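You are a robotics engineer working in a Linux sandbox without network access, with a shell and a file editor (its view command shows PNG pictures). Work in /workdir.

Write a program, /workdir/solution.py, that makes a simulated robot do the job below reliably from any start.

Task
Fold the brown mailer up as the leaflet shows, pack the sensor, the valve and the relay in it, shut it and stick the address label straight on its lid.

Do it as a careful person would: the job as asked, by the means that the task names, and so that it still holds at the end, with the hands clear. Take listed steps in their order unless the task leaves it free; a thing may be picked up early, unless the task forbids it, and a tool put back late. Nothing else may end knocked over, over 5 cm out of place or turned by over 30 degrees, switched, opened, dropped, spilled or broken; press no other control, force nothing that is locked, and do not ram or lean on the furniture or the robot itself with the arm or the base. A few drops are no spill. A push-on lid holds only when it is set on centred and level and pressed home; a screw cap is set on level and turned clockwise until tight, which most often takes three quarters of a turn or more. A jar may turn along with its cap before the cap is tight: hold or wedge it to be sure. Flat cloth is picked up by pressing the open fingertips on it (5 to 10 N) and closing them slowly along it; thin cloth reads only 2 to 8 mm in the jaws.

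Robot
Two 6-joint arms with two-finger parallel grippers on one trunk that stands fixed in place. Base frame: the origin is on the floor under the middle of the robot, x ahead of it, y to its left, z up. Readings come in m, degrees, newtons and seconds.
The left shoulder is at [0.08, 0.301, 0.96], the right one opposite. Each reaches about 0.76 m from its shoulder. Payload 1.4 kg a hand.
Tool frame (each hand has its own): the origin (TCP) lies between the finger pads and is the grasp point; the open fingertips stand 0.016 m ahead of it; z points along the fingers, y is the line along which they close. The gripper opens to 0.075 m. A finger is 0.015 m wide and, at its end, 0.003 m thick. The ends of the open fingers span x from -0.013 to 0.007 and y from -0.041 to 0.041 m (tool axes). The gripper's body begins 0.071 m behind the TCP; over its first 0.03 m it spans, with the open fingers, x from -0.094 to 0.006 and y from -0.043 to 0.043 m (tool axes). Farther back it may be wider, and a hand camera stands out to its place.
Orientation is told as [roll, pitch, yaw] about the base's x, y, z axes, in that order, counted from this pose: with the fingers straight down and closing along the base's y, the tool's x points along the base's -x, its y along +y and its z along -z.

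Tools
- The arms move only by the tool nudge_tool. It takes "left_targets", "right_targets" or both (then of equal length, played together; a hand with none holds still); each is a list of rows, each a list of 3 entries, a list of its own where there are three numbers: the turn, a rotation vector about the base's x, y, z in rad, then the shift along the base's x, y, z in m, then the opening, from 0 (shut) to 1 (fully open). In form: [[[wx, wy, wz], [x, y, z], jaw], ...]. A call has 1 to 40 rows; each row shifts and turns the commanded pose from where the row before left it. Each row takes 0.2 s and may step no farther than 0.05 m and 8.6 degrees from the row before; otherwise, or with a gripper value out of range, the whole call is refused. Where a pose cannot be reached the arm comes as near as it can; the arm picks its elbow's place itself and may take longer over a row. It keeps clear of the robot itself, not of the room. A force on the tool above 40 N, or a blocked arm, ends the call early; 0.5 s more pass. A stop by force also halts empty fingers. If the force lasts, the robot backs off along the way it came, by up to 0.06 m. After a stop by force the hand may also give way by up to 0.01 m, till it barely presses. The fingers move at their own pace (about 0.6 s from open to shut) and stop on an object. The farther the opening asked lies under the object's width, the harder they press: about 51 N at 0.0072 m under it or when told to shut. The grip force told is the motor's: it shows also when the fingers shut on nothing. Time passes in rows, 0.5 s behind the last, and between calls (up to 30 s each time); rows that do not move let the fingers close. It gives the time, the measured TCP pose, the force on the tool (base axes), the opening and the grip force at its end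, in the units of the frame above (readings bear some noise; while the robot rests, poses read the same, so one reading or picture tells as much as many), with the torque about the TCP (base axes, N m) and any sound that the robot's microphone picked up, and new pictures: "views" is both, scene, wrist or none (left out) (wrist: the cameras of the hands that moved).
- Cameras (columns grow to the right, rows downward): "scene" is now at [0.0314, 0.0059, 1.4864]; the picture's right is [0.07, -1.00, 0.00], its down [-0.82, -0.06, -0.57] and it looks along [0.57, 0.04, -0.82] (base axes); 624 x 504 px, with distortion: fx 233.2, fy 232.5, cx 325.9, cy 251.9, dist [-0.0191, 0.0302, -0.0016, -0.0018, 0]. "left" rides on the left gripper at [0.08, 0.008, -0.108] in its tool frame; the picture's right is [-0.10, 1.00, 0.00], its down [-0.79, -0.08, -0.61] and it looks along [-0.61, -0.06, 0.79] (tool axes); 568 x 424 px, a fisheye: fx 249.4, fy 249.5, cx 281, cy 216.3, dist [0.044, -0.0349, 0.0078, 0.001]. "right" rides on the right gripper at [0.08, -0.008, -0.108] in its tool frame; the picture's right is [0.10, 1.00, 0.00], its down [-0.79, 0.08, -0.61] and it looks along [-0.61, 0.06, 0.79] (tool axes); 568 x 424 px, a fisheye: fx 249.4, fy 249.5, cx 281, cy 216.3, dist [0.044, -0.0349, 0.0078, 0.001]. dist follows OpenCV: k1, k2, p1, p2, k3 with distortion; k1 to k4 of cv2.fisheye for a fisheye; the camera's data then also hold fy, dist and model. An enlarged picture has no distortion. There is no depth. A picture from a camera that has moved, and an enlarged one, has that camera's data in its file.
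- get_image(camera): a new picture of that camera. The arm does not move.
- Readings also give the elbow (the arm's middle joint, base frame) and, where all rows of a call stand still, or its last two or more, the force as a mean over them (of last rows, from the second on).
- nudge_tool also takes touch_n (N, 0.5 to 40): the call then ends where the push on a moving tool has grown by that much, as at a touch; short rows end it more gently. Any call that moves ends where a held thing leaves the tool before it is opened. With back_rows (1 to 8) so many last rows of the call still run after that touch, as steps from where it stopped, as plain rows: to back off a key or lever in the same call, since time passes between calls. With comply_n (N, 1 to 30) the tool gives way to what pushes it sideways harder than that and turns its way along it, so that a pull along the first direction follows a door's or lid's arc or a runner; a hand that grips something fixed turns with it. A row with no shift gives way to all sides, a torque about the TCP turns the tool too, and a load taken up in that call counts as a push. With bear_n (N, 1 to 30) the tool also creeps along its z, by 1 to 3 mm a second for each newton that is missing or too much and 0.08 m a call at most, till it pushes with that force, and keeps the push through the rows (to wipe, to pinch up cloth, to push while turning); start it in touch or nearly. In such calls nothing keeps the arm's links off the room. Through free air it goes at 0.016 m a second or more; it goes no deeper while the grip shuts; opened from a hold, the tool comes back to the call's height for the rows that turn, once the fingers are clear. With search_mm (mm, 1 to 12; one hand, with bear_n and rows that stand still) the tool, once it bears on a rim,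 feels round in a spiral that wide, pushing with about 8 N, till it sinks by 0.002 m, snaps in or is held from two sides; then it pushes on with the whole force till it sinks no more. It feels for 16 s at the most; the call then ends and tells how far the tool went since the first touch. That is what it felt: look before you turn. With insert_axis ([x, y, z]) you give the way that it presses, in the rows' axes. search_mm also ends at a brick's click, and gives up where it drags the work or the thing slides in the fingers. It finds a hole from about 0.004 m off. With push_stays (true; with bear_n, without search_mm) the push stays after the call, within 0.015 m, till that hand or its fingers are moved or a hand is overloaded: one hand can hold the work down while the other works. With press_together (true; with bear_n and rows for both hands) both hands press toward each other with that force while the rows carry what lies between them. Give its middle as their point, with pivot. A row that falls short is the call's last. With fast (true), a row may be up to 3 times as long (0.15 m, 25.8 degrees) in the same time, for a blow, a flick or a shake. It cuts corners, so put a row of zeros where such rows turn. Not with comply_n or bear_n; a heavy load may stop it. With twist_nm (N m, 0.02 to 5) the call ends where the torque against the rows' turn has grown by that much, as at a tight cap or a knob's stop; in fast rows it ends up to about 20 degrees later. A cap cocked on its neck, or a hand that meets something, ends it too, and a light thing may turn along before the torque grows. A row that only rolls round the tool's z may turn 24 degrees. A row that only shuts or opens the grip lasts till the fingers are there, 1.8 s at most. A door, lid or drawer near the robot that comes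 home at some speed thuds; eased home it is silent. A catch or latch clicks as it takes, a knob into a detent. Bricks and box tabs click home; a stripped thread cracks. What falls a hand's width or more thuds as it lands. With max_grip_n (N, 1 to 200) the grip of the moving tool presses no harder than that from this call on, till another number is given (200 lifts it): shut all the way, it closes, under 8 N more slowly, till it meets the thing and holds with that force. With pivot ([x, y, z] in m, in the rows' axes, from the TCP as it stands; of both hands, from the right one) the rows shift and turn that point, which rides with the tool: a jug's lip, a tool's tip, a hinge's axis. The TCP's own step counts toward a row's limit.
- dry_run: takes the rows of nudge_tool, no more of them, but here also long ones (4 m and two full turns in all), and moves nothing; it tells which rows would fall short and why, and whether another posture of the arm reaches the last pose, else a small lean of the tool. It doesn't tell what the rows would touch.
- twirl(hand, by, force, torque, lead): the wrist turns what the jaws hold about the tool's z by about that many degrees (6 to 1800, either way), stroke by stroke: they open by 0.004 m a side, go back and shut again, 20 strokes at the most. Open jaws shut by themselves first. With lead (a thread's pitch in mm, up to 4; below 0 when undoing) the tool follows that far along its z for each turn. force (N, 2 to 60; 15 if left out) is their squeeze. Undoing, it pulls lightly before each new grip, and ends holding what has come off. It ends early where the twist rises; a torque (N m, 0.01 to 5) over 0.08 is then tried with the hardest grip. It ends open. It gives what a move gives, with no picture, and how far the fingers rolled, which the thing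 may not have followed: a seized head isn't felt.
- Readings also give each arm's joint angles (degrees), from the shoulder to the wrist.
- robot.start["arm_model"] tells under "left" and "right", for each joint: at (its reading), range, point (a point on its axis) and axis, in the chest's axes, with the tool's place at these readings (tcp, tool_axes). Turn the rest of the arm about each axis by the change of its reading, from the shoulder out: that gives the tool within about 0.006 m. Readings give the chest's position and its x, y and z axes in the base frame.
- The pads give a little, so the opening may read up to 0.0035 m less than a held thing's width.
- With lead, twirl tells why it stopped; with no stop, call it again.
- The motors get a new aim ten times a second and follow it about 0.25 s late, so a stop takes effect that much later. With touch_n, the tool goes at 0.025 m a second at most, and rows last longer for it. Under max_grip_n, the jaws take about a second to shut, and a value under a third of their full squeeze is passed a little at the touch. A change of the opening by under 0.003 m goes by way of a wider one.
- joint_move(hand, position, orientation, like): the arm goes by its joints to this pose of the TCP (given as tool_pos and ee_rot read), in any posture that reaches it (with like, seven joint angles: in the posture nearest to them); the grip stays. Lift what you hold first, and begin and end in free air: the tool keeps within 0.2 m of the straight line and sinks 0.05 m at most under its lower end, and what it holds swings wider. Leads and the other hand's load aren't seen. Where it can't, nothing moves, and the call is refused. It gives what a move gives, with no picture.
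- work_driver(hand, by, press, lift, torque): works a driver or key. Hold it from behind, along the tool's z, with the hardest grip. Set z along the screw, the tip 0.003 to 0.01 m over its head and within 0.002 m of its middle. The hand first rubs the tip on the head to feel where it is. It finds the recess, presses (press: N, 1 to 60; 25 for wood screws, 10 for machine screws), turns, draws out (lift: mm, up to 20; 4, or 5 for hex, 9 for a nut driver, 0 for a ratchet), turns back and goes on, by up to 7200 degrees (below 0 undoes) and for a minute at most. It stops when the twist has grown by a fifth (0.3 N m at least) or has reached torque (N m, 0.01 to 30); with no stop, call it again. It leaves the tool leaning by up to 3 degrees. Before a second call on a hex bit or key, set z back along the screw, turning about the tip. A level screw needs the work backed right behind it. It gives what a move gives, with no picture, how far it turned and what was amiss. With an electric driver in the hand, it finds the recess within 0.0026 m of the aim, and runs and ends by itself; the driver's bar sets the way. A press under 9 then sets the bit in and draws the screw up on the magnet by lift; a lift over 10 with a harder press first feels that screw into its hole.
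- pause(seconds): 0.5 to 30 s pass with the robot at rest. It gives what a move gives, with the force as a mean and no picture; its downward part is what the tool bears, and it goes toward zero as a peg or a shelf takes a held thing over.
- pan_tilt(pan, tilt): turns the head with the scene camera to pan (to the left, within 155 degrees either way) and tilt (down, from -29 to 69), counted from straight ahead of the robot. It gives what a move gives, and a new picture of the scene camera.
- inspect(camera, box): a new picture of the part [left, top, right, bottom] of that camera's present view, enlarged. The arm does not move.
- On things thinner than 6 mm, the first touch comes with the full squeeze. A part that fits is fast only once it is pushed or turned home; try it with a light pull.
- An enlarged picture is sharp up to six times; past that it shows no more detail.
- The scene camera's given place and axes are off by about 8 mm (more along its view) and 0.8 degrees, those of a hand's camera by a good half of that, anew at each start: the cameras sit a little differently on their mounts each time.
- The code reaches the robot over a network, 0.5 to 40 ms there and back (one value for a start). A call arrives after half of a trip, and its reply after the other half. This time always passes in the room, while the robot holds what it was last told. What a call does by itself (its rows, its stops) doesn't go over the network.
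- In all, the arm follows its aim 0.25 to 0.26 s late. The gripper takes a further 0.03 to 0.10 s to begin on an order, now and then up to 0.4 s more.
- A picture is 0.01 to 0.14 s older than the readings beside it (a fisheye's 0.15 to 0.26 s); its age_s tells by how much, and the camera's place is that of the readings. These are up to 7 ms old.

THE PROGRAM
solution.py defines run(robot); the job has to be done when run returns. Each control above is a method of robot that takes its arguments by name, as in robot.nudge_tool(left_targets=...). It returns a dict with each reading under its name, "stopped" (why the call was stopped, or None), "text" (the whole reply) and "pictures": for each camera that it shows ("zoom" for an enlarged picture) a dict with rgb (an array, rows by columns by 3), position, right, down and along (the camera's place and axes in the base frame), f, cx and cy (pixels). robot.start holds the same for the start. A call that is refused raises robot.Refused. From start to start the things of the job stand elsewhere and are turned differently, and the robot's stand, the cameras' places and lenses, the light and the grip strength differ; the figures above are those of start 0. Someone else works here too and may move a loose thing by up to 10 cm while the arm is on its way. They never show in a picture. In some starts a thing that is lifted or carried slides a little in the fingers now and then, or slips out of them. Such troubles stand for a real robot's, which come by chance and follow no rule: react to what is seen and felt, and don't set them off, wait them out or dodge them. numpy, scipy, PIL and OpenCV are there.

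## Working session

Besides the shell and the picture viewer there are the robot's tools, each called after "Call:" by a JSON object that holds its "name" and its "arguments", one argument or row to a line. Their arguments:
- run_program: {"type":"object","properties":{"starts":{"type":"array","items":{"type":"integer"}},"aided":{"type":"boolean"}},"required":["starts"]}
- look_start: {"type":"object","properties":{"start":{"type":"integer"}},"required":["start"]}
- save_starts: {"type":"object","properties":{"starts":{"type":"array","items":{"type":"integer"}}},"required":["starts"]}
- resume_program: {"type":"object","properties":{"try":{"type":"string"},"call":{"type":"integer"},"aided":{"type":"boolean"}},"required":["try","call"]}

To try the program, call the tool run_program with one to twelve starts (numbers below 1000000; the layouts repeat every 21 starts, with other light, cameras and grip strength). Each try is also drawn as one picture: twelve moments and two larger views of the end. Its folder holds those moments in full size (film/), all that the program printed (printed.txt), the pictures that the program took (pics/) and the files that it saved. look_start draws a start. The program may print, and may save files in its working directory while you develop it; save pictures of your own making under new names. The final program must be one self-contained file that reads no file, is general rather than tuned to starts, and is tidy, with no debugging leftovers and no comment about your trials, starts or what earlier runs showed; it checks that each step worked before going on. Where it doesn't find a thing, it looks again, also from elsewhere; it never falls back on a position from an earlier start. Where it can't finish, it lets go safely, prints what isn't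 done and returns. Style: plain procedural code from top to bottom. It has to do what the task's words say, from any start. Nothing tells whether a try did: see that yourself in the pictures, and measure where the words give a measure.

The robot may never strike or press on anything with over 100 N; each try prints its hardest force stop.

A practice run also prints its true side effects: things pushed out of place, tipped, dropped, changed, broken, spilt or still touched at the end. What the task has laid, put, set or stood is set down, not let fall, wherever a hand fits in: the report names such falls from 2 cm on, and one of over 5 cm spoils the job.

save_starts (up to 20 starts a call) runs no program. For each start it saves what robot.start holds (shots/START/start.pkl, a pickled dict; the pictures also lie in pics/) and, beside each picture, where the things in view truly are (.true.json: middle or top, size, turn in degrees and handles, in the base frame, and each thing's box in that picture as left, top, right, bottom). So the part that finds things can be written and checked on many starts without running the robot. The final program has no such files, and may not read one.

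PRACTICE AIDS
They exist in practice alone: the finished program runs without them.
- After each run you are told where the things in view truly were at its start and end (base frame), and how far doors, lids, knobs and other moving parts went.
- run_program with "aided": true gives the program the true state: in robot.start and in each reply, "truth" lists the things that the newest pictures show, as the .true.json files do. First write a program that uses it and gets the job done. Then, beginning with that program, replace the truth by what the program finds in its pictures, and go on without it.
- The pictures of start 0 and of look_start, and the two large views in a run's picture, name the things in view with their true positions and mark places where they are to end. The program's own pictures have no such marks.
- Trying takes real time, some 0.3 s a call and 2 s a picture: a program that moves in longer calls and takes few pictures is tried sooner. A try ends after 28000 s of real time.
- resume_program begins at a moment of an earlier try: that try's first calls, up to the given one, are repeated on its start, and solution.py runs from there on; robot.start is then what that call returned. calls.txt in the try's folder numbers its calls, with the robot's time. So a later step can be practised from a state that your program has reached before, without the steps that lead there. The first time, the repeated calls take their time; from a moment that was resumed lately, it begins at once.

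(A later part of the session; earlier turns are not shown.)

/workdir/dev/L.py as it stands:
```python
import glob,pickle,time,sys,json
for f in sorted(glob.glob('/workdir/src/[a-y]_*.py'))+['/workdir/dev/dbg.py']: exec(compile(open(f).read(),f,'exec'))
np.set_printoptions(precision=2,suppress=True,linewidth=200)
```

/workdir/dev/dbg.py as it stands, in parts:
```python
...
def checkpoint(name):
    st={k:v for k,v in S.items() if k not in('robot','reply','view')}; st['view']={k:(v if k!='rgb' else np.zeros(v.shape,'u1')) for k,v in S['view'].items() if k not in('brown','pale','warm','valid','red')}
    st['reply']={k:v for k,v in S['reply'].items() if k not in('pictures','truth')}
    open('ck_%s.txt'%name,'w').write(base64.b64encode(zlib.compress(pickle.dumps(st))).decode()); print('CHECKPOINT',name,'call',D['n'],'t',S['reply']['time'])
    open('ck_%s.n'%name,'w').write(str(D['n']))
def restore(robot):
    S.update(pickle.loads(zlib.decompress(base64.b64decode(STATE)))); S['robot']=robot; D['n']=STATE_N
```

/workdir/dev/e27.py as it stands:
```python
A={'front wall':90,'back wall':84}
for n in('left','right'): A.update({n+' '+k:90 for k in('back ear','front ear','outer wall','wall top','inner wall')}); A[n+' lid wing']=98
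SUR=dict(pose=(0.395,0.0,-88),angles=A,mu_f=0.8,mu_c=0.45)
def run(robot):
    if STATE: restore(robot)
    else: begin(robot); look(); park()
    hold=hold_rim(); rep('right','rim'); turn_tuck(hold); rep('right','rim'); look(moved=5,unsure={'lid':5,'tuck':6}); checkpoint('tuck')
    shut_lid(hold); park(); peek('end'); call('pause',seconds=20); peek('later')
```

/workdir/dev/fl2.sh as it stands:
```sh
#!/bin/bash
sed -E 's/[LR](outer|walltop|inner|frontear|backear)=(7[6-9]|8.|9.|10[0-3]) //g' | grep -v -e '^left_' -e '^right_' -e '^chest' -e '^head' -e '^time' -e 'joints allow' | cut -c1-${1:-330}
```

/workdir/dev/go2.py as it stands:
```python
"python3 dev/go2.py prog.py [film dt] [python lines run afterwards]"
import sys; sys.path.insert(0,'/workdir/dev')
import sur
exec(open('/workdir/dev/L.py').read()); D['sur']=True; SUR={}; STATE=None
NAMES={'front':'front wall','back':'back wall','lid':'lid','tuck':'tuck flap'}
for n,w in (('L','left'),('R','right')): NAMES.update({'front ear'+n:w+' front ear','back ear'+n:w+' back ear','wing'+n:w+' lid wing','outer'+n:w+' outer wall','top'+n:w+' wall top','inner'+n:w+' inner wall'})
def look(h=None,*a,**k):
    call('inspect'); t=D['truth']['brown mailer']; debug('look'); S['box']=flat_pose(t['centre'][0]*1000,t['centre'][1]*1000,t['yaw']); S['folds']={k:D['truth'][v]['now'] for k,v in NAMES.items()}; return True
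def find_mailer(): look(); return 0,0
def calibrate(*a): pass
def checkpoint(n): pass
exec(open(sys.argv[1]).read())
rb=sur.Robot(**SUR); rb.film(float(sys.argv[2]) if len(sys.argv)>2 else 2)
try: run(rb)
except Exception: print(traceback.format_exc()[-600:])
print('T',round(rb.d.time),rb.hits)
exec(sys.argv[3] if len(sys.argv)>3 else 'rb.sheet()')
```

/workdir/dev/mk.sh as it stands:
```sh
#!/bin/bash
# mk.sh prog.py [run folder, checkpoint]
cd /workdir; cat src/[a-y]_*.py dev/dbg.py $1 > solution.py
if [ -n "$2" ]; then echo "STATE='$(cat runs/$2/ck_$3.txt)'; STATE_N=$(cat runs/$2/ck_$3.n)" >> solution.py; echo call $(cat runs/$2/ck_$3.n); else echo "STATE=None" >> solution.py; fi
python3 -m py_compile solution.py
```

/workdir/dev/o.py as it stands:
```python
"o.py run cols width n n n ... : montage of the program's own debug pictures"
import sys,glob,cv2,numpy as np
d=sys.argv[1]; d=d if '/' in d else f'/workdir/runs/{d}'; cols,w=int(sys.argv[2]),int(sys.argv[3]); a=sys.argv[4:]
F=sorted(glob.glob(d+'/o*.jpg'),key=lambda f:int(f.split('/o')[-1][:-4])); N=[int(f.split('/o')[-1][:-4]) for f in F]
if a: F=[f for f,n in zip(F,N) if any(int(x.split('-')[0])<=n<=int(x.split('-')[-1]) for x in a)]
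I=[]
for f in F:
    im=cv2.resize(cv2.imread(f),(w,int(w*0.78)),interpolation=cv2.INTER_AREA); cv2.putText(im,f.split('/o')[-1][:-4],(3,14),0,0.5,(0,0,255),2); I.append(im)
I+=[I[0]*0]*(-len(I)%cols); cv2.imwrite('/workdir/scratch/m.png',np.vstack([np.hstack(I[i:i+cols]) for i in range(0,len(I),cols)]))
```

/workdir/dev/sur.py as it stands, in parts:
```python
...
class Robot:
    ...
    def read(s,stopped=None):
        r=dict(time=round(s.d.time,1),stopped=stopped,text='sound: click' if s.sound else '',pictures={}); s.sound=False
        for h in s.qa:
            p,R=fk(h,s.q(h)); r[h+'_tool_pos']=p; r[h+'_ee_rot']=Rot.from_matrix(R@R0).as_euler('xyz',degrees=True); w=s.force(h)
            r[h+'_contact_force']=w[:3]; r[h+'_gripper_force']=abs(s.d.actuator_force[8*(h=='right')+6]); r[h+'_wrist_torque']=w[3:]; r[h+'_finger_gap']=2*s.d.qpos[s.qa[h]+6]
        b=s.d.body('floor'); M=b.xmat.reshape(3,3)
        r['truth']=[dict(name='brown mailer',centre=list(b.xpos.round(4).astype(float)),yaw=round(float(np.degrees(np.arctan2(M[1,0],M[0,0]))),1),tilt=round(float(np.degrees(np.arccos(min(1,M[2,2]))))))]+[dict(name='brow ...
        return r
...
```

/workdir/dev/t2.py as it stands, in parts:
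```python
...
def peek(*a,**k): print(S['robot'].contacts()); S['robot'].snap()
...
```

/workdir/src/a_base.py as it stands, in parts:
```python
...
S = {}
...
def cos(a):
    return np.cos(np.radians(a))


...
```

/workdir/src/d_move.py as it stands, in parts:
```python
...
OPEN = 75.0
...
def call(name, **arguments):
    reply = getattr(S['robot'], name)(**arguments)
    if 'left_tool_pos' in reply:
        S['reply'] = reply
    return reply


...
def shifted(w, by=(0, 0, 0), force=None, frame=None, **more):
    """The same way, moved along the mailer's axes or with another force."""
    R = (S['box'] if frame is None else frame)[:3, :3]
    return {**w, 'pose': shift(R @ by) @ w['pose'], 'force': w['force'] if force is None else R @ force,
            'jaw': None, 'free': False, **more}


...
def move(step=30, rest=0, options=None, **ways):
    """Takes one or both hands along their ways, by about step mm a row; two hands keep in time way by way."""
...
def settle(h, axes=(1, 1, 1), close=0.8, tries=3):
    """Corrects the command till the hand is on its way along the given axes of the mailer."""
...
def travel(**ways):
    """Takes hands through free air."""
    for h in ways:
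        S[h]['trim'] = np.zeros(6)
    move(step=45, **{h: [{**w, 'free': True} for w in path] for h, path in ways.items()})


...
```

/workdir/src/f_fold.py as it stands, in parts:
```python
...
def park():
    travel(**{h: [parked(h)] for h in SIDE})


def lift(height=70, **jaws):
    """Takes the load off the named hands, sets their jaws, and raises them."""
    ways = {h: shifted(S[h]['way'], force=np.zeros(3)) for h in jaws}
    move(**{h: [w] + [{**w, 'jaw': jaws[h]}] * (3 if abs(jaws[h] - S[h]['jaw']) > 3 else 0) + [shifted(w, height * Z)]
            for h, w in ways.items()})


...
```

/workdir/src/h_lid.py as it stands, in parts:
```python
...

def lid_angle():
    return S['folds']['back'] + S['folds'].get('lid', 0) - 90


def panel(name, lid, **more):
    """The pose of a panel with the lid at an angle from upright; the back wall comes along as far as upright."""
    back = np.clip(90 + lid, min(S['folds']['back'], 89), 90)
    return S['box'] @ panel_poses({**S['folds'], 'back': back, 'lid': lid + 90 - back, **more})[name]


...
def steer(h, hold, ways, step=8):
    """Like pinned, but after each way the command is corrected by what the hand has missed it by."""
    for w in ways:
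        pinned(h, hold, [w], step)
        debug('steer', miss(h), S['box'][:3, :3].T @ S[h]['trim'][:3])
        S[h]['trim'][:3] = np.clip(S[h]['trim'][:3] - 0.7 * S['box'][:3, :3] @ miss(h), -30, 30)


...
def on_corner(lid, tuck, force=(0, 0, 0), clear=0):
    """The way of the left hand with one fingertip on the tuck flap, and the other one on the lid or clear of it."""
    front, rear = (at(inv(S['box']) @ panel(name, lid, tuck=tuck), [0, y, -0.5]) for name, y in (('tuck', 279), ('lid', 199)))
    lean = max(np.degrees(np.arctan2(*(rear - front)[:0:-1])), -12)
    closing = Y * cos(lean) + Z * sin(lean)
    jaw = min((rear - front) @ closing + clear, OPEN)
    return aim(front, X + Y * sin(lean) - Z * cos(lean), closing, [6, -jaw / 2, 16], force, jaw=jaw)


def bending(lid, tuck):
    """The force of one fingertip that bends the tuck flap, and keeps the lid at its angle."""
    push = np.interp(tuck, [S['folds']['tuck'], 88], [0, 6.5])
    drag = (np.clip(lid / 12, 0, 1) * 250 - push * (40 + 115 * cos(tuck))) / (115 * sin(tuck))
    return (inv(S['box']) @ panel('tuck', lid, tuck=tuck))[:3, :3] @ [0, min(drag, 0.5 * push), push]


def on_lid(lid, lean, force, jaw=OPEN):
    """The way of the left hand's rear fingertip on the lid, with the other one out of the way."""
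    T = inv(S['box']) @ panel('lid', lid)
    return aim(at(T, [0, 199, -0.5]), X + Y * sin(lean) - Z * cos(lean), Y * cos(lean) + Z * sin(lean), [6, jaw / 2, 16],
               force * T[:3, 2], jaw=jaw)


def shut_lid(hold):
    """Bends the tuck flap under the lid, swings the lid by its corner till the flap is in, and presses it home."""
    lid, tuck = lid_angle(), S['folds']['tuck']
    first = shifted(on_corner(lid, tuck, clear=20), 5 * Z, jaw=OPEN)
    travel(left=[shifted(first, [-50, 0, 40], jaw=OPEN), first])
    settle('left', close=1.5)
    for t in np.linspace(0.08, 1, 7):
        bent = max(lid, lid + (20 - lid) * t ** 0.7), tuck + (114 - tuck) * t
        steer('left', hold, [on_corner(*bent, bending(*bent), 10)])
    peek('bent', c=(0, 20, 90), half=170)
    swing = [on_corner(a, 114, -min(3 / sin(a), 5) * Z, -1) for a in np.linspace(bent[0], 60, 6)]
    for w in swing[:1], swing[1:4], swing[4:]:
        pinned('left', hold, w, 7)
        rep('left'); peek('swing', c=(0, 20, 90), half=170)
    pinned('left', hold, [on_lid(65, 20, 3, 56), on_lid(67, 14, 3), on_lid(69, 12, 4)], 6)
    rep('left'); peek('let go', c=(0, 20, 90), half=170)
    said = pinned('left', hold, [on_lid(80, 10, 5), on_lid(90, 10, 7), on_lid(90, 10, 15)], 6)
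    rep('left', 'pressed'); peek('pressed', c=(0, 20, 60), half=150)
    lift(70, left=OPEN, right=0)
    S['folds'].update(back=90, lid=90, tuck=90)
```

View /workdir/scratch/m.png

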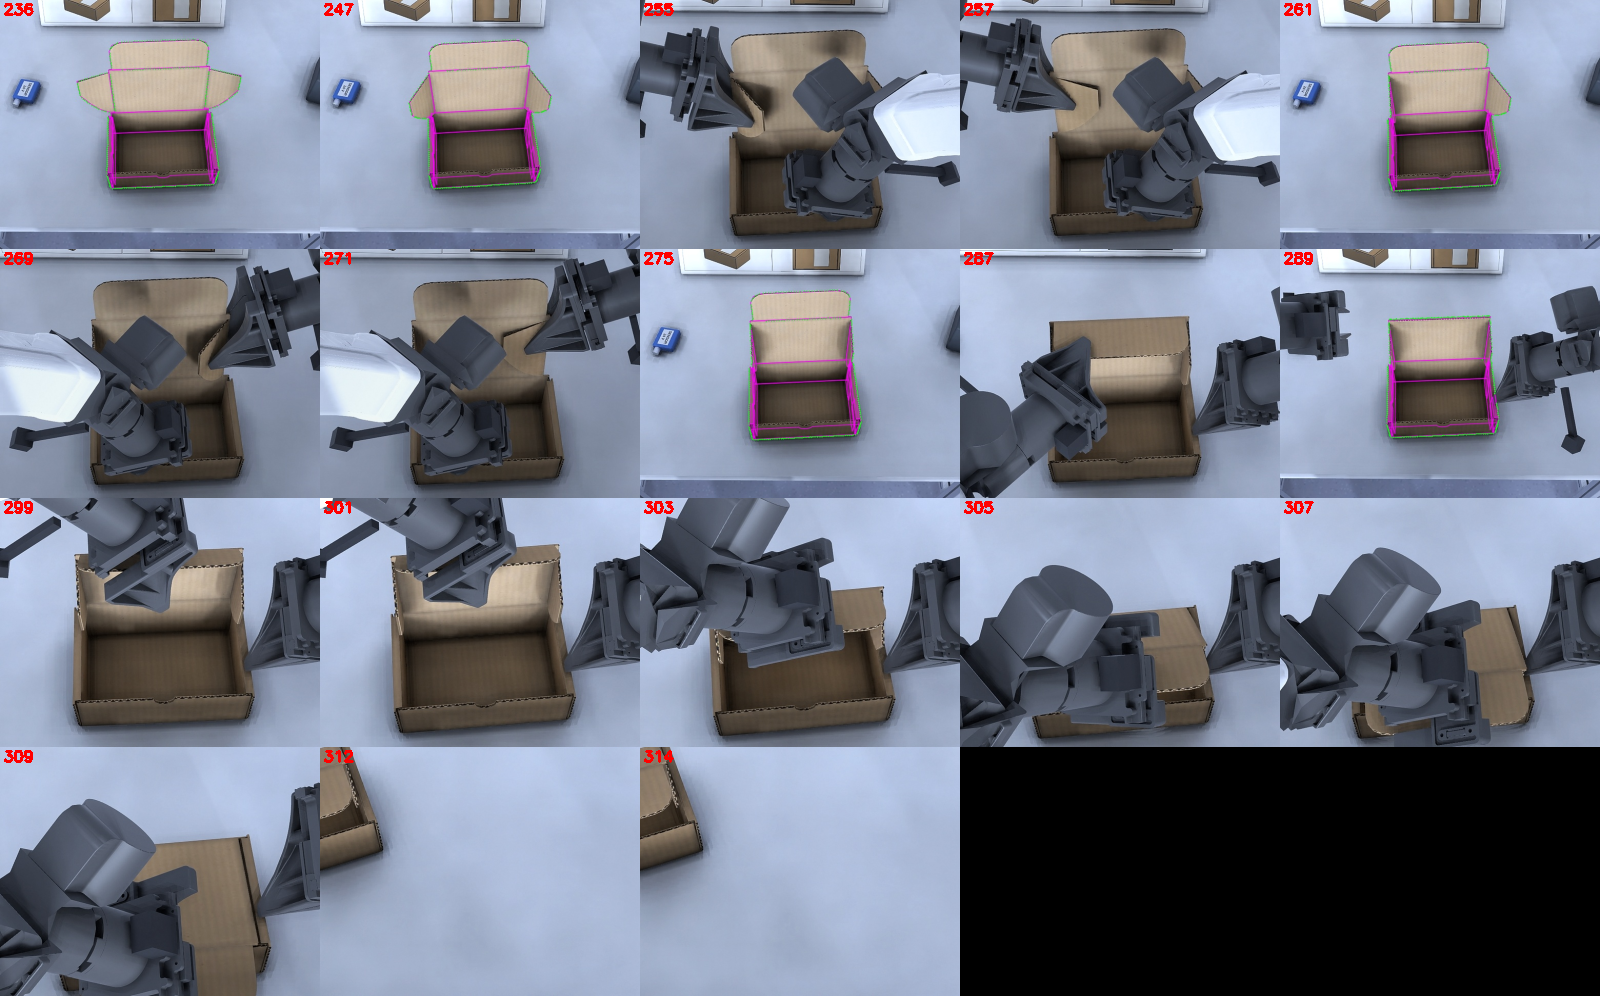

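```bash
cd /workdir; python3 - <<'EOF'
s=open('src/h_lid.py').read()
s=s.replace("""    first = shifted(on_corner(lid, tuck, clear=20), 5 * Z, jaw=OPEN)
    travel(left=[shifted(first, [-50, 0, 40], jaw=OPEN), first])""","""    first = on_corner(lid, tuck, clear=15)
    travel(left=[shifted(first, [-50, 5, 45], jaw=first['jaw']), shifted(first, [0, 5, 6])])""")
s=s.replace("""    lift(70, left=OPEN, right=0)
    S['folds'].update(back=90""","""    lift(120, left=OPEN, right=0)
    S['folds'].update(back=90""")
open('src/h_lid.py','w').write(s)
EOF
cat > dev/e28.py <<'EOF'
def run(robot):
    restore(robot); hold=S['right']['way']
    shut_lid(hold); park(); peek('end'); checkpoint('shut'); call('pause',seconds=20); peek('later')
EOF
dev/mk.sh dev/e28.py 049_start1 tuck
```

```text
call 289
```

Call:
{"name": "resume_program", "arguments": {
  "try": "049_start1",
  "call": 289,
  "aided": true
}}

```text
start 1: the program ran to its end; ended at 587 s after 27 calls; force stops 0; side effects: none; picture: runs/050_start1/film.png
truly, at the start (base frame, m): brown mailer middle [0.411, 0.009, 0.741], turned -79.0 degrees; sensor middle [0.532, 0.277, 0.748], turned 169.0 degrees; brown mailer inside top [0.415, 0.01, 0.743], turned -79.0 degrees; valve middle [0.412, 0.402, 0.749], turned -170.0 degrees; relay middle [0.496, 0.401, 0.75], turned -95.0 degrees; address label middle [0.513, -0.358, 0.815], turned -112.0 degrees; brown mailer left inner wall middle [0.375, 0.203, 0.741], turned to 0.0 degrees (shut 90.0, open 0.0); brown mailer left wall top middle [0.381, 0.168, 0.741], turned to 0.0 degrees (shut 90.0, open 0.0); brown mailer left outer wall middle [0.388, 0.133, 0.741], turned to -0.0 degrees (shut 90.0, open 0.0); brown mailer left front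 ear middle [0.301, 0.107, 0.741], turned to -0.0 degrees (shut 90.0, open 0.0); brown mailer left back ear middle [0.478, 0.14, 0.741], turned to 0.0 degrees (shut 90.0, open 0.0); label feeder middle [0.548, -0.372, 0.777], turned -112.0 degrees; brown mailer left lid wing middle [0.57, 0.147, 0.741], turned to 0.0 degrees (shut 90.0, open 0.0); brown mailer front wall middle [0.321, -0.008, 0.741], turned to 0.0 degrees (shut 90.0, open 0.0); brown mailer right inner wall middle [0.447, -0.185, 0.741], turned to 0.0 degrees (shut 90.0, open 0.0); brown mailer back wall middle [0.501, 0.026, 0.741], turned to -0.0 degrees (shut 90.0, open 0.0)
truly, at the end (base frame, m): brown mailer middle [0.37, -0.005, 0.741], turned -80.0 degrees; sensor middle [0.532, 0.277, 0.748], turned 169.0 degrees; brown mailer inside top [0.374, -0.004, 0.743], turned -80.0 degrees; valve middle [0.412, 0.402, 0.749], turned -170.0 degrees; relay middle [0.496, 0.401, 0.75], turned -95.0 degrees; address label middle [0.513, -0.358, 0.815], turned -112.0 degrees; label feeder middle [0.548, -0.372, 0.777], turned -112.0 degrees; brown mailer right lid wing middle [0.381, -0.085, 0.824], turned to 92.1 degrees (shut 90.0, open 0.0); brown mailer right wall top middle [0.385, -0.094, 0.807], turned to 83.2 degrees (shut 90.0, open 0.0); brown mailer left wall top middle [0.354, 0.084, 0.807], turned to 80.5 degrees (shut 90.0, open 0.0); brown mailer left lid wing middle [0.353, 0.075, 0.824], turned to 91.0 degrees (shut 90.0, open 0.0); brown mailer right outer wall middle [0.386, -0.097, 0.774], turned to 89.6 degrees (shut 90.0, open 0.0); brown mailer left outer wall middle [0.353, 0.087, 0.774], turned to 89.7 degrees (shut 90.0, open 0.0); brown mailer right inner wall middle [0.385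, -0.09, 0.775], turned to 96.1 degrees (shut 90.0, open 0.0); brown mailer left inner wall middle [0.355, 0.08, 0.776], turned to 98.8 degrees (shut 90.0, open 0.0); brown mailer tuck flap middle [0.312, -0.015, 0.889], turned to 15.6 degrees (shut 90.0, open 0.0)
truly, parts that move: brown mailer left inner wall turns from 90 (shut) to 0 (open) degrees: 0 at the start, 0 to 98.8 on the way, 98.8 at the end; brown mailer left wall top turns from 90 (shut) to 0 (open) degrees: 0 at the start, 0 to 80.5 on the way, 80.5 at the end; brown mailer left outer wall turns from 90 (shut) to 0 (open) degrees: -0 at the start, -0 to 89.7 on the way, 89.7 at the end; brown mailer left front ear turns from 90 (shut) to 0 (open) degrees: -0 at the start, -0 to -0 on the way, -0 at the end; brown mailer left back ear turns from 90 (shut) to 0 (open) degrees: 0 at the start, 0 to 89.9 on the way, 89.5 at the end; brown mailer left lid wing turns from 90 (shut) to 0 (open) degrees: 0 at the start, 0 to 172 on the way, 91 at the end; brown mailer front wall turns from 90 (shut) to 0 (open) degrees: 0 at the start, 0 to 91.1 on the way, 91.1 at the end; brown mailer right inner wall turns from 90 (shut) to 0 (open) degrees: 0 at the start, 0 to 97.5 on the way, 96.1 at the end
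 back=84 box[-7. -8.  1.] y1 t0
[297] steer [-1.1  1.6 -3.1] [ 5.4 -7.4 13. ] | tuckflap=85 Rwalltop=82 Router=90 Rinner=97 lid=18 Rlidwing=92 Rbackear=91 Llidwing=91 front=91 back=84 box[-7. -8.  1.] y1 t0
[298] steer [ -5.1  17.3 -10.3] [ 6.2 -8.5 15.2] | tuckflap=89 Rwalltop=82 lid=2 Router=90 Rinner=97 Rbackear=91 Llidwing=91 Rlidwing=92 front=91 back=84 box[-8. -9.  1.] y2 t0
[299] steer [-6.8  5.8 -6.8] [  9.8 -20.6  22.3] | Rwalltop=82 tuckflap=49 lid=12 Router=90 Rinner=97 Rlidwing=92 Llidwing=91 Rbackear=91 front=91 Lwalltop=80 box[-8. -9.  1.] y2 t0
[300] steer [-6.7  9.5  0.9] [ 14.5 -24.7  27.1] | Rwalltop=82 tuckflap=49 lid=11 Router=90 Rinner=97 Llidwing=91 Rlidwing=92 Rbackear=91 front=91 Lwalltop=80 box[ -8. -11.   2.] y3 t0
[301] bent | Rwalltop=82 tuckflap=49 lid=11 Router=90 Rinner=97 Llidwing=91 Rlidwing=92 Rbackear=91 front=91 Lwalltop=80 box[ -8. -11.   2.] y3 t0
[302]  l at [ -8.3   6.8 148.5] miss [-8.3 17.3  0.3] rot [10.9  5.7  3.6] F [-4.1  6.9  1.7] gap 49.5 grip 22
[303] swing | Rwalltop=83 tuckflap=57 lid=4 Router=90 Rinner=96 Llidwing=91 Rbackear=91 Rlidwing=92 front=91 back=84 box[-10. -17.   2.] y6 t1
[304]  l at [ -7.2 -27.8 128.7] miss [-7.2  9.9 15.8] rot [7.8 5.  6.6] F [1.4 8.5 1.2] gap 48.5 grip 20
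[305] swing | Rwalltop=83 tuckflap=55 lid=18 Router=90 Rinner=96 Rlidwing=92 Llidwing=91 Rbackear=91 Lwalltop=80 front=91 box[-11. -20.   1.] y7 t0
[306]  l at [ -1.6 -49.5 111.3] miss [-1.6 -2.7 26.9] rot [5.7 2.7 6.2] F [-0.6  3.2  5.5] gap 47.3 grip 14
[307] swing | Rwalltop=83 tuckflap=43 Rlidwing=92 lid=38 Router=90 Rinner=96 Rbackear=91 Llidwing=91 front=91 Lwalltop=80 box[-11. -20.   1.] y7 t0
[308]  l at [  4.3 -29.7 114.3] miss [  4.3 -19.4  19. ] rot [2.8 2.2 3.2] F [-2.3  1.6  2.5] gap 74.9 grip 2
[309] let go | tuckflap=18 Rlidwing=92 Rwalltop=83 Router=90 Rinner=96 lid=59 Rbackear=91 front=91 Llidwing=91 Lwalltop=80 box[-11. -20.   1.] y7 t0
[310] pressed l at [  0.5 -56.6  70.1] miss [  0.5 -40.6   1.6] rot [-1.9  3.7  1.4] F [-0.1 -0.2 14.5] gap 74.9 grip 0
[311] pressed | tuckflap=6 Rwalltop=83 Rlidwing=92 front=91 Router=90 Rinner=96 Rbackear=91 lid=88 Llidwing=91 Lwalltop=80 box[-11. -20.   1.] y7 t0
[314] end | Rlidwing=92 Rwalltop=83 Lwalltop=80 Llidwing=91 Router=90 Louter=90 Rinner=96 Linner=99 Lbackear=90 box[ -8. -20.   1.] y8 t0
CHECKPOINT shut call 314 t 566.4
[316] later | Rlidwing=92 Rwalltop=83 Lwalltop=80 Llidwing=91 Router=90 Louter=90 Rinner=96 Linner=99 Lbackear=90 box[ -8. -20.   1.] y8 t0
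```

```bash
cd /workdir; cat runs/050_start1/printed.txt | dev/fl2.sh 200 | head -9; python3 dev/o.py 050_start1 4 400
```

```text
[294] steer [-1.5  6.2 -2.5] [2.9 2.2 7.8] | tuckflap=49 Rlidwing=92 lid=7 front=91 Llidwing=91 back=84 box[-7. -8.  1.] y1 t0
[295] steer [-1.   4.5 -2.5] [ 3.9 -2.1  9.5] | tuckflap=64 Rlidwing=92 lid=11 Llidwing=91 front=91 back=84 box[-7. -8.  1.] y1 t0
[296] steer [-1.2  3.  -2.5] [ 4.6 -5.2 11.3] | tuckflap=73 Rlidwing=92 lid=16 Llidwing=91 front=91 back=84 box[-7. -8.  1.] y1 t0
[297] steer [-1.1  1.6 -3.1] [ 5.4 -7.4 13. ] | tuckflap=85 lid=18 Rlidwing=92 Llidwing=91 front=91 back=84 box[-7. -8.  1.] y1 t0
[298] steer [ -5.1  17.3 -10.3] [ 6.2 -8.5 15.2] | tuckflap=89 lid=2 Llidwing=91 Rlidwing=92 front=91 back=84 box[-8. -9.  1.] y2 t0
[299] steer [-6.8  5.8 -6.8] [  9.8 -20.6  22.3] | tuckflap=49 lid=12 Rlidwing=92 Llidwing=91 front=91 box[-8. -9.  1.] y2 t0
[300] steer [-6.7  9.5  0.9] [ 14.5 -24.7  27.1] | tuckflap=49 lid=11 Llidwing=91 Rlidwing=92 front=91 box[ -8. -11.   2.] y3 t0
[301] bent | tuckflap=49 lid=11 Llidwing=91 Rlidwing=92 front=91 box[ -8. -11.   2.] y3 t0
[302]  l at [ -8.3   6.8 148.5] miss [-8.3 17.3  0.3] rot [10.9  5.7  3.6] F [-4.1  6.9  1.7] gap 49.5 grip 22
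```

View /workdir/scratch/m.png

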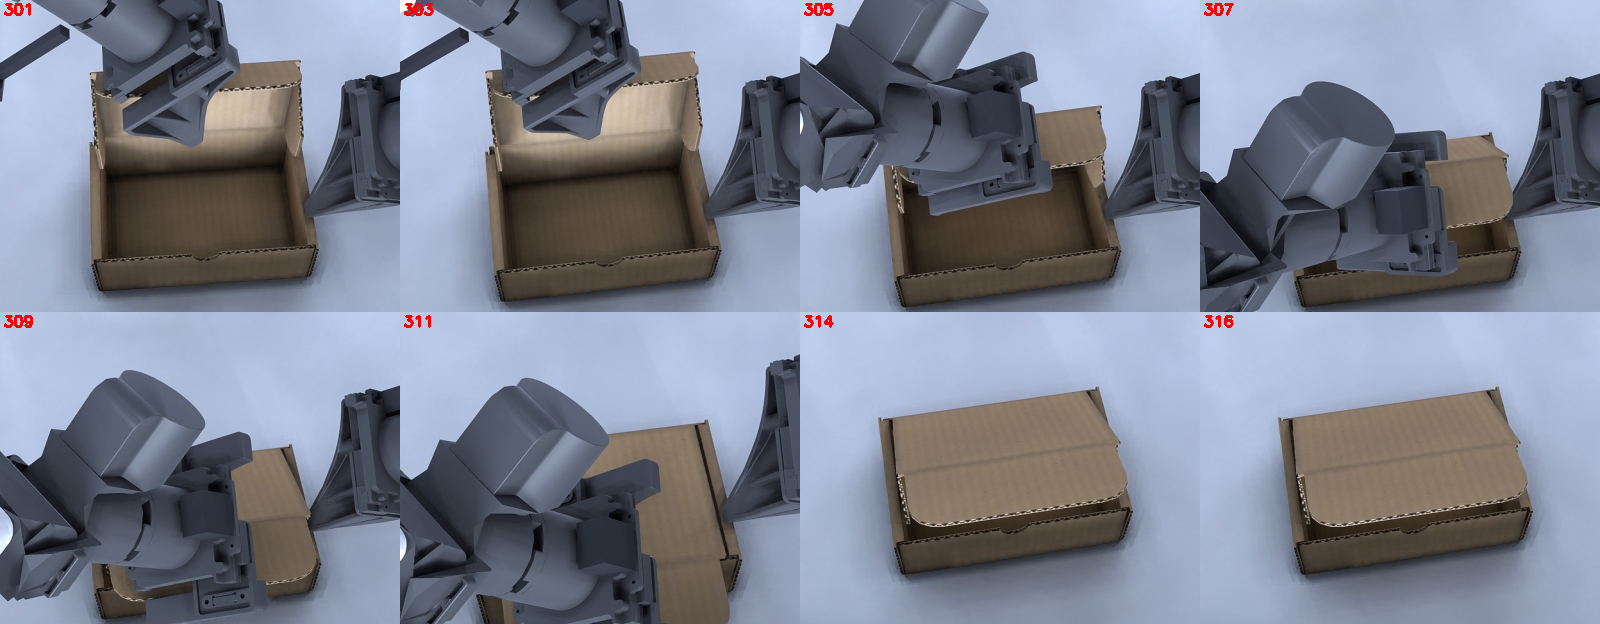

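```bash
cd /workdir; python3 - <<'EOF'
s=open('src/h_lid.py').read()
s=s.replace('''the back wall comes along as far as upright."""
    back = np.clip(90 + lid, min(S['folds']['back'], 89), 90)''','''in the end it draws the back wall upright."""
    back = np.interp(lid, [20, 50], [S['folds']['back'], 90])''')
s=s.replace("(('tuck', 279), ('lid', 199))","(('tuck', 239 + CORNER), ('lid', 239 - CORNER))").replace("[0, 199, -0.5]","[0, 239 - CORNER, -0.5]")
s=s.replace("def lid_angle","CORNER = 33  # how far from the tuck flap's crease the fingertips lie\n\n\ndef lid_angle")
s=s.replace("push * (40 + 115 * cos(tuck))","push * (CORNER + 115 * cos(tuck))").replace("[0, 6.5])","[0, 6])")
s=s.replace("""    travel(left=[shifted(first, [-50, 5, 45], jaw=first['jaw']), shifted(first, [0, 5, 6])])
    settle('left', close=1.5)
""","""    travel(left=[shifted(first, [-50, 5, 45], jaw=first['jaw']), shifted(first, [-20, 10, 25])])
    look('left', unsure={'lid': 2, 'tuck': 3})
    lid, tuck = lid_angle(), S['folds']['tuck']
    move(step=8, left=[shifted(on_corner(lid, tuck, clear=15), [0, 4, 4])])
    settle('left', close=1.5)
""")
s=s.replace("S[h]['trim'][:3] - 0.7 * S['box']","S[h]['trim'][:3] - 0.6 * S['box']")
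s=s.replace("""        steer('left', hold, [on_corner(*bent, bending(*bent), 10)])
""","""        steer('left', hold, [on_corner(*bent, bending(*bent), 10)])
        peek(bent, 'left')
""")
open('src/h_lid.py','w').write(s)
EOF
python3 dev/go2.py dev/e27.py 0.7 "pass" | dev/fl2.sh 300 | tail -n 16;dev/mk.sh dev/e28.py 049_start1 tuck
```

```text
[27] steer [-0.87 -3.02  4.94] [ 3.86  8.35 -6.26] | front=90 back=91 lid=19 tuckflap=109 Llidwing=98 Rlidwing=98 box[0. 0. 1.] y-0 t0
[28] (np.float64(20.0), np.float64(114.0)) | front=90 back=91 lid=19 tuckflap=109 Llidwing=98 Rlidwing=98 box[0. 0. 1.] y-0 t0
[29] bent | front=90 back=91 lid=19 tuckflap=109 Llidwing=98 Rlidwing=98 box[0. 0. 1.] y-0 t0
[30]  l at [ -0.76 -12.04 149.73] miss [ -0.76 -11.68  -3.15] rot [-5.32  1.26  0.3 ] F [-0.4  -0.56  5.33] gap 38.7 grip 3
[31] swing | front=90 back=90 lid=26 tuckflap=110 Llidwing=98 Rlidwing=98 box[0. 0. 1.] y-0 t0
[32]  l at [ -1.11 -39.23 108.57] miss [ -1.11  -5.14 -10.8 ] rot [-3.18  1.06 -0.59] F [0.41 0.59 3.8 ] gap 39.5 grip 8
[33] swing | front=90 back=87 lid=57 tuckflap=107 Llidwing=98 Rlidwing=98 box[0. 0. 1.] y-0 t0
[34]  l at [ -1.33 -48.7   75.61] miss [ -1.33  -2.66 -15.78] rot [-2.43  1.45 -0.73] F [-4.25 -4.08 10.3 ] gap 39.7 grip 9
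[35] swing | front=90 back=88 lid=74 tuckflap=106 Llidwing=98 Rlidwing=98 box[0. 0. 1.] y-0 t0
[36]  l at [ 1.2  -3.77 91.2 ] miss [ 1.2  13.07 -6.55] rot [0.42 0.27 0.75] F [-6.5  -4.07 11.98] gap 75.1 grip 0
[37] let go | front=82 back=88 lid=72 tuckflap=94 Llidwing=98 Rlidwing=98 box[0. 0. 1.] y-0 t0
[38] pressed l at [ 1.4  -6.39 64.73] miss [ 1.4  16.61 -3.77] rot [ 1.12 -0.    1.18] F [-4.02  0.   23.73] gap 75.1 grip 1
[39] pressed | front=82 back=86 lid=96 tuckflap=84 Llidwing=98 Rlidwing=98 box[0. 0. 1.] y-0 t0
[42] end | front=89 back=91 lid=91 tuckflap=89 Llidwing=98 Rlidwing=98 box[0. 1. 2.] y-0 t0
[44] later | front=89 back=91 lid=91 tuckflap=89 Llidwing=98 Rlidwing=98 box[0. 1. 2.] y-0 t0
T 54 {'LIMIT left q4': (1.5, 27), 'left finger / tuck flap': (18.4, 15), 'BLOCK left': (1.2, 45)}
call 289
```

Call:
{"name": "resume_program", "arguments": {
  "try": "049_start1",
  "call": 289,
  "aided": true
}}

```text
start 1: the program ran to its end; ended at 596 s after 44 calls; force stops 0; side effects: none; picture: runs/051_start1/film.png
truly, at the start (base frame, m): brown mailer middle [0.411, 0.009, 0.741], turned -79.0 degrees; sensor middle [0.532, 0.277, 0.748], turned 169.0 degrees; brown mailer inside top [0.415, 0.01, 0.743], turned -79.0 degrees; valve middle [0.412, 0.402, 0.749], turned -170.0 degrees; relay middle [0.496, 0.401, 0.75], turned -95.0 degrees; address label middle [0.513, -0.358, 0.815], turned -112.0 degrees; brown mailer left inner wall middle [0.375, 0.203, 0.741], turned to 0.0 degrees (shut 90.0, open 0.0); brown mailer left wall top middle [0.381, 0.168, 0.741], turned to 0.0 degrees (shut 90.0, open 0.0); brown mailer left outer wall middle [0.388, 0.133, 0.741], turned to -0.0 degrees (shut 90.0, open 0.0); brown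 mailer left front ear middle [0.301, 0.107, 0.741], turned to -0.0 degrees (shut 90.0, open 0.0); brown mailer left back ear middle [0.478, 0.14, 0.741], turned to 0.0 degrees (shut 90.0, open 0.0); label feeder middle [0.548, -0.372, 0.777], turned -112.0 degrees; brown mailer left lid wing middle [0.57, 0.147, 0.741], turned to 0.0 degrees (shut 90.0, open 0.0); brown mailer front wall middle [0.321, -0.008, 0.741], turned to 0.0 degrees (shut 90.0, open 0.0); brown mailer right inner wall middle [0.447, -0.185, 0.741], turned to 0.0 degrees (shut 90.0, open 0.0); brown mailer back wall middle [0.501, 0.026, 0.741], turned to -0.0 degrees (shut 90.0, open 0.0)
truly, at the end (base frame, m): brown mailer middle [0.386, 0.001, 0.741], turned -92.0 degrees; sensor middle [0.532, 0.277, 0.748], turned 169.0 degrees; brown mailer inside top [0.39, 0.001, 0.743], turned -92.0 degrees; valve middle [0.412, 0.402, 0.749], turned -170.0 degrees; relay middle [0.496, 0.401, 0.75], turned -95.0 degrees; address label middle [0.513, -0.358, 0.815], turned -112.0 degrees; label feeder middle [0.548, -0.372, 0.777], turned -112.0 degrees; brown mailer right wall top middle [0.383, -0.089, 0.807], turned to 82.0 degrees (shut 90.0, open 0.0); brown mailer right lid wing middle [0.391, -0.081, 0.828], turned to 92.0 degrees (shut 90.0, open 0.0); brown mailer left wall top middle [0.389, 0.091, 0.807], turned to 80.5 degrees (shut 90.0, open 0.0); brown mailer left lid wing middle [0.396, 0.082, 0.828], turned to 91.0 degrees (shut 90.0, open 0.0); brown mailer right outer wall middle [0.383, -0.093, 0.774], turned to 89.6 degrees (shut 90.0, open 0.0); brown mailer right inner wall middle [0.383, -0.086, 0.775], turned to 97.3 degrees (shut 90.0, open 0.0); brown mailer left outer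 wall middle [0.389, 0.094, 0.774], turned to 89.6 degrees (shut 90.0, open 0.0); brown mailer left inner wall middle [0.389, 0.087, 0.776], turned to 98.8 degrees (shut 90.0, open 0.0); brown mailer right back ear middle [0.42, -0.09, 0.775], turned to 89.5 degrees (shut 90.0, open 0.0)
truly, parts that move: brown mailer left inner wall turns from 90 (shut) to 0 (open) degrees: 0 at the start, 0 to 98.8 on the way, 98.8 at the end; brown mailer left wall top turns from 90 (shut) to 0 (open) degrees: 0 at the start, 0 to 80.5 on the way, 80.5 at the end; brown mailer left outer wall turns from 90 (shut) to 0 (open) degrees: -0 at the start, -0 to 89.6 on the way, 89.6 at the end; brown mailer left front ear turns from 90 (shut) to 0 (open) degrees: -0 at the start, -0 to -0 on the way, -0 at the end; brown mailer left back ear turns from 90 (shut) to 0 (open) degrees: 0 at the start, 0 to 89.8 on the way, 89.6 at the end; brown mailer left lid wing turns from 90 (shut) to 0 (open) degrees: 0 at the start, 0 to 91.1 on the way, 91 at the end; brown mailer front wall turns from 90 (shut) to 0 (open) degrees: 0 at the start, 0 to 91.1 on the way, 90.4 at the end; brown mailer right inner wall turns from 90 (shut) to 0 (open) degrees: 0 at the start, 0 to 97.4 on the way, 97.3 at the end
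r=97 tuckflap=51 lid=40 Llidwing=91 front=91 Lwalltop=80 back=84 Lbackear=90 box[-8. -8.  1.] y2 t0
[314] (np.float64(17.14795277500721), np.float64(103.1914709616942)) | Rwalltop=82 Rlidwing=92 Router=90 Rinner=97 tuckflap=50 lid=41 Llidwing=91 front=91 Lwalltop=80 back=84 Linner=99 box[-8. -8.  1.] y2 t0
[315] steer [-1.1  5.3 -2.9] [ 5.1 -2.4 10. ] | Rwalltop=82 Rlidwing=92 lid=43 Router=90 Rinner=97 tuckflap=45 Llidwing=91 front=91 back=84 Lwalltop=80 Lbackear=90 box[-8. -8.  1.] y2 t0
[317] (np.float64(20.0), np.float64(114.0)) | Rwalltop=82 lid=41 Rlidwing=92 Router=90 Rinner=97 tuckflap=45 Llidwing=91 front=91 back=84 Lwalltop=80 Lbackear=90 box[-8. -8.  1.] y2 t0
[318] bent | Rwalltop=82 lid=41 Rlidwing=92 Router=90 Rinner=97 tuckflap=45 Llidwing=91 front=91 back=84 Lwalltop=80 Lbackear=90 box[-8. -8.  1.] y2 t0
[319]  l at [ -3.4  13.6 141.4] miss [ -3.4  11.  -11.2] rot [3.9 2.5 1. ] F [1.  5.4 0.6] gap 38.0 grip 0
[320] swing | Rwalltop=82 lid=42 Rlidwing=92 Router=90 Rinner=97 tuckflap=45 Llidwing=91 front=91 back=84 Lwalltop=80 Lbackear=90 box[-8. -8.  1.] y2 t0
[321]  l at [ -8.3 -49.6 112.3] miss [ -8.3 -16.1  -7.1] rot [-2.1  2.9  0.5] F [1.3 1.8 1.4] gap 38.2 grip 0
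[322] swing | Rwalltop=82 Rlidwing=92 tuckflap=44 Router=90 Rinner=97 lid=70 Llidwing=91 front=91 Lwalltop=80 Linner=99 Louter=90 box[-8. -8.  1.] y2 t0
[323]  l at [ -8.4 -65.9  83.7] miss [ -8.4 -19.8  -7.7] rot [-3.2  2.7  0.1] F [0.  0.1 2.4] gap 38.2 grip 1
[324] swing | Rwalltop=82 tuckflap=44 Rlidwing=92 Router=90 Rinner=97 lid=81 front=91 Llidwing=91 Lwalltop=80 Linner=99 Louter=90 box[-8. -8.  1.] y2 t0
[325]  l at [ -7.  -36.9  86.4] miss [ -7.  -20.  -11.3] rot [-2.9  2.3  0.3] F [-2.2 -2.2  2.3] gap 75.1 grip 0
[326] let go | tuckflap=45 Rwalltop=82 Rlidwing=92 Router=90 Rinner=97 front=91 lid=83 Llidwing=91 Lwalltop=80 Linner=99 Louter=90 box[-8. -8.  1.] y2 t0
[327] pressed l at [-10.  -40.9  63.1] miss [-10.  -17.9  -5.4] rot [-2.2  2.8  1.1] F [-4.8 -3.9 20.8] gap 75.0 grip 0
[328] pressed | tuckflap=-19 Rwalltop=82 front=91 Rlidwing=92 Router=90 Rinner=97 Rbackear=91 lid=94 Lwalltop=80 Llidwing=91 Linner=99 box[-8. -8.  1.] y2 t0
[331] end | Rwalltop=82 Rlidwing=92 Lwalltop=80 Llidwing=91 Router=90 Rinner=97 Louter=90 Linner=99 Rbackear=90 Lbackear=90 box[-13.  -4.   1.] y-3 t0
CHECKPOINT shut call 331 t 575.2
[333] later | Rwalltop=82 Rlidwing=92 Lwalltop=80 Llidwing=91 Router=90 Rinner=97 Louter=90 Linner=99 Rbackear=90 Lbackear=90 box[-13.  -4.   1.] y-3 t0
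```

```bash
cd /workdir; cat runs/051_start1/printed.txt | dev/fl2.sh 200 | grep -v np.float | head -9; python3 dev/o.py 051_start1 4 400 290-320
```

```text
[292] look left [ 0.3 -0.3 -0.7  0.1  0.1  0.6  0.   0.   0.4 -0.8  0.3] 0.71 | tuckflap=45 Rlidwing=92 front=91 Llidwing=91 back=84 box[-7. -8.  1.] y1 t0
[297] steer [-0.9  2.4 -1.6] [ 2.3 -0.1  8.1] | tuckflap=46 Rlidwing=92 lid=5 front=91 Llidwing=91 back=84 box[-8. -8.  1.] y2 t0
[300] steer [-2.9  4.8 -1.8] [ 2.9 -1.5  9. ] | tuckflap=52 Rlidwing=92 lid=11 front=91 Llidwing=91 back=84 box[-8. -8.  1.] y2 t0
[303] steer [-1.3  3.5 -1.1] [ 4.6 -4.4 10.1] | tuckflap=62 Rlidwing=92 lid=17 Llidwing=91 front=91 back=84 box[-8. -8.  1.] y2 t0
[306] steer [-1.3 -0.7  0.4] [ 5.4 -6.5 10.8] | tuckflap=69 Rlidwing=92 lid=22 Llidwing=91 front=91 back=84 box[-8. -8.  1.] y2 t0
[309] steer [ 0.8 -1.6 -0.1] [ 6.2 -6.1 10.6] | tuckflap=74 Rlidwing=92 lid=30 Llidwing=91 front=91 back=84 box[-8. -8.  1.] y2 t0
[312] steer [ 0.9 -4.5  1.1] [ 5.7 -5.1 10.6] | Rlidwing=92 tuckflap=51 lid=40 Llidwing=91 front=91 back=84 box[-8. -8.  1.] y2 t0
[315] steer [-1.1  5.3 -2.9] [ 5.1 -2.4 10. ] | Rlidwing=92 lid=43 tuckflap=45 Llidwing=91 front=91 back=84 box[-8. -8.  1.] y2 t0
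[318] bent | lid=41 Rlidwing=92 tuckflap=45 Llidwing=91 front=91 back=84 box[-8. -8.  1.] y2 t0
```

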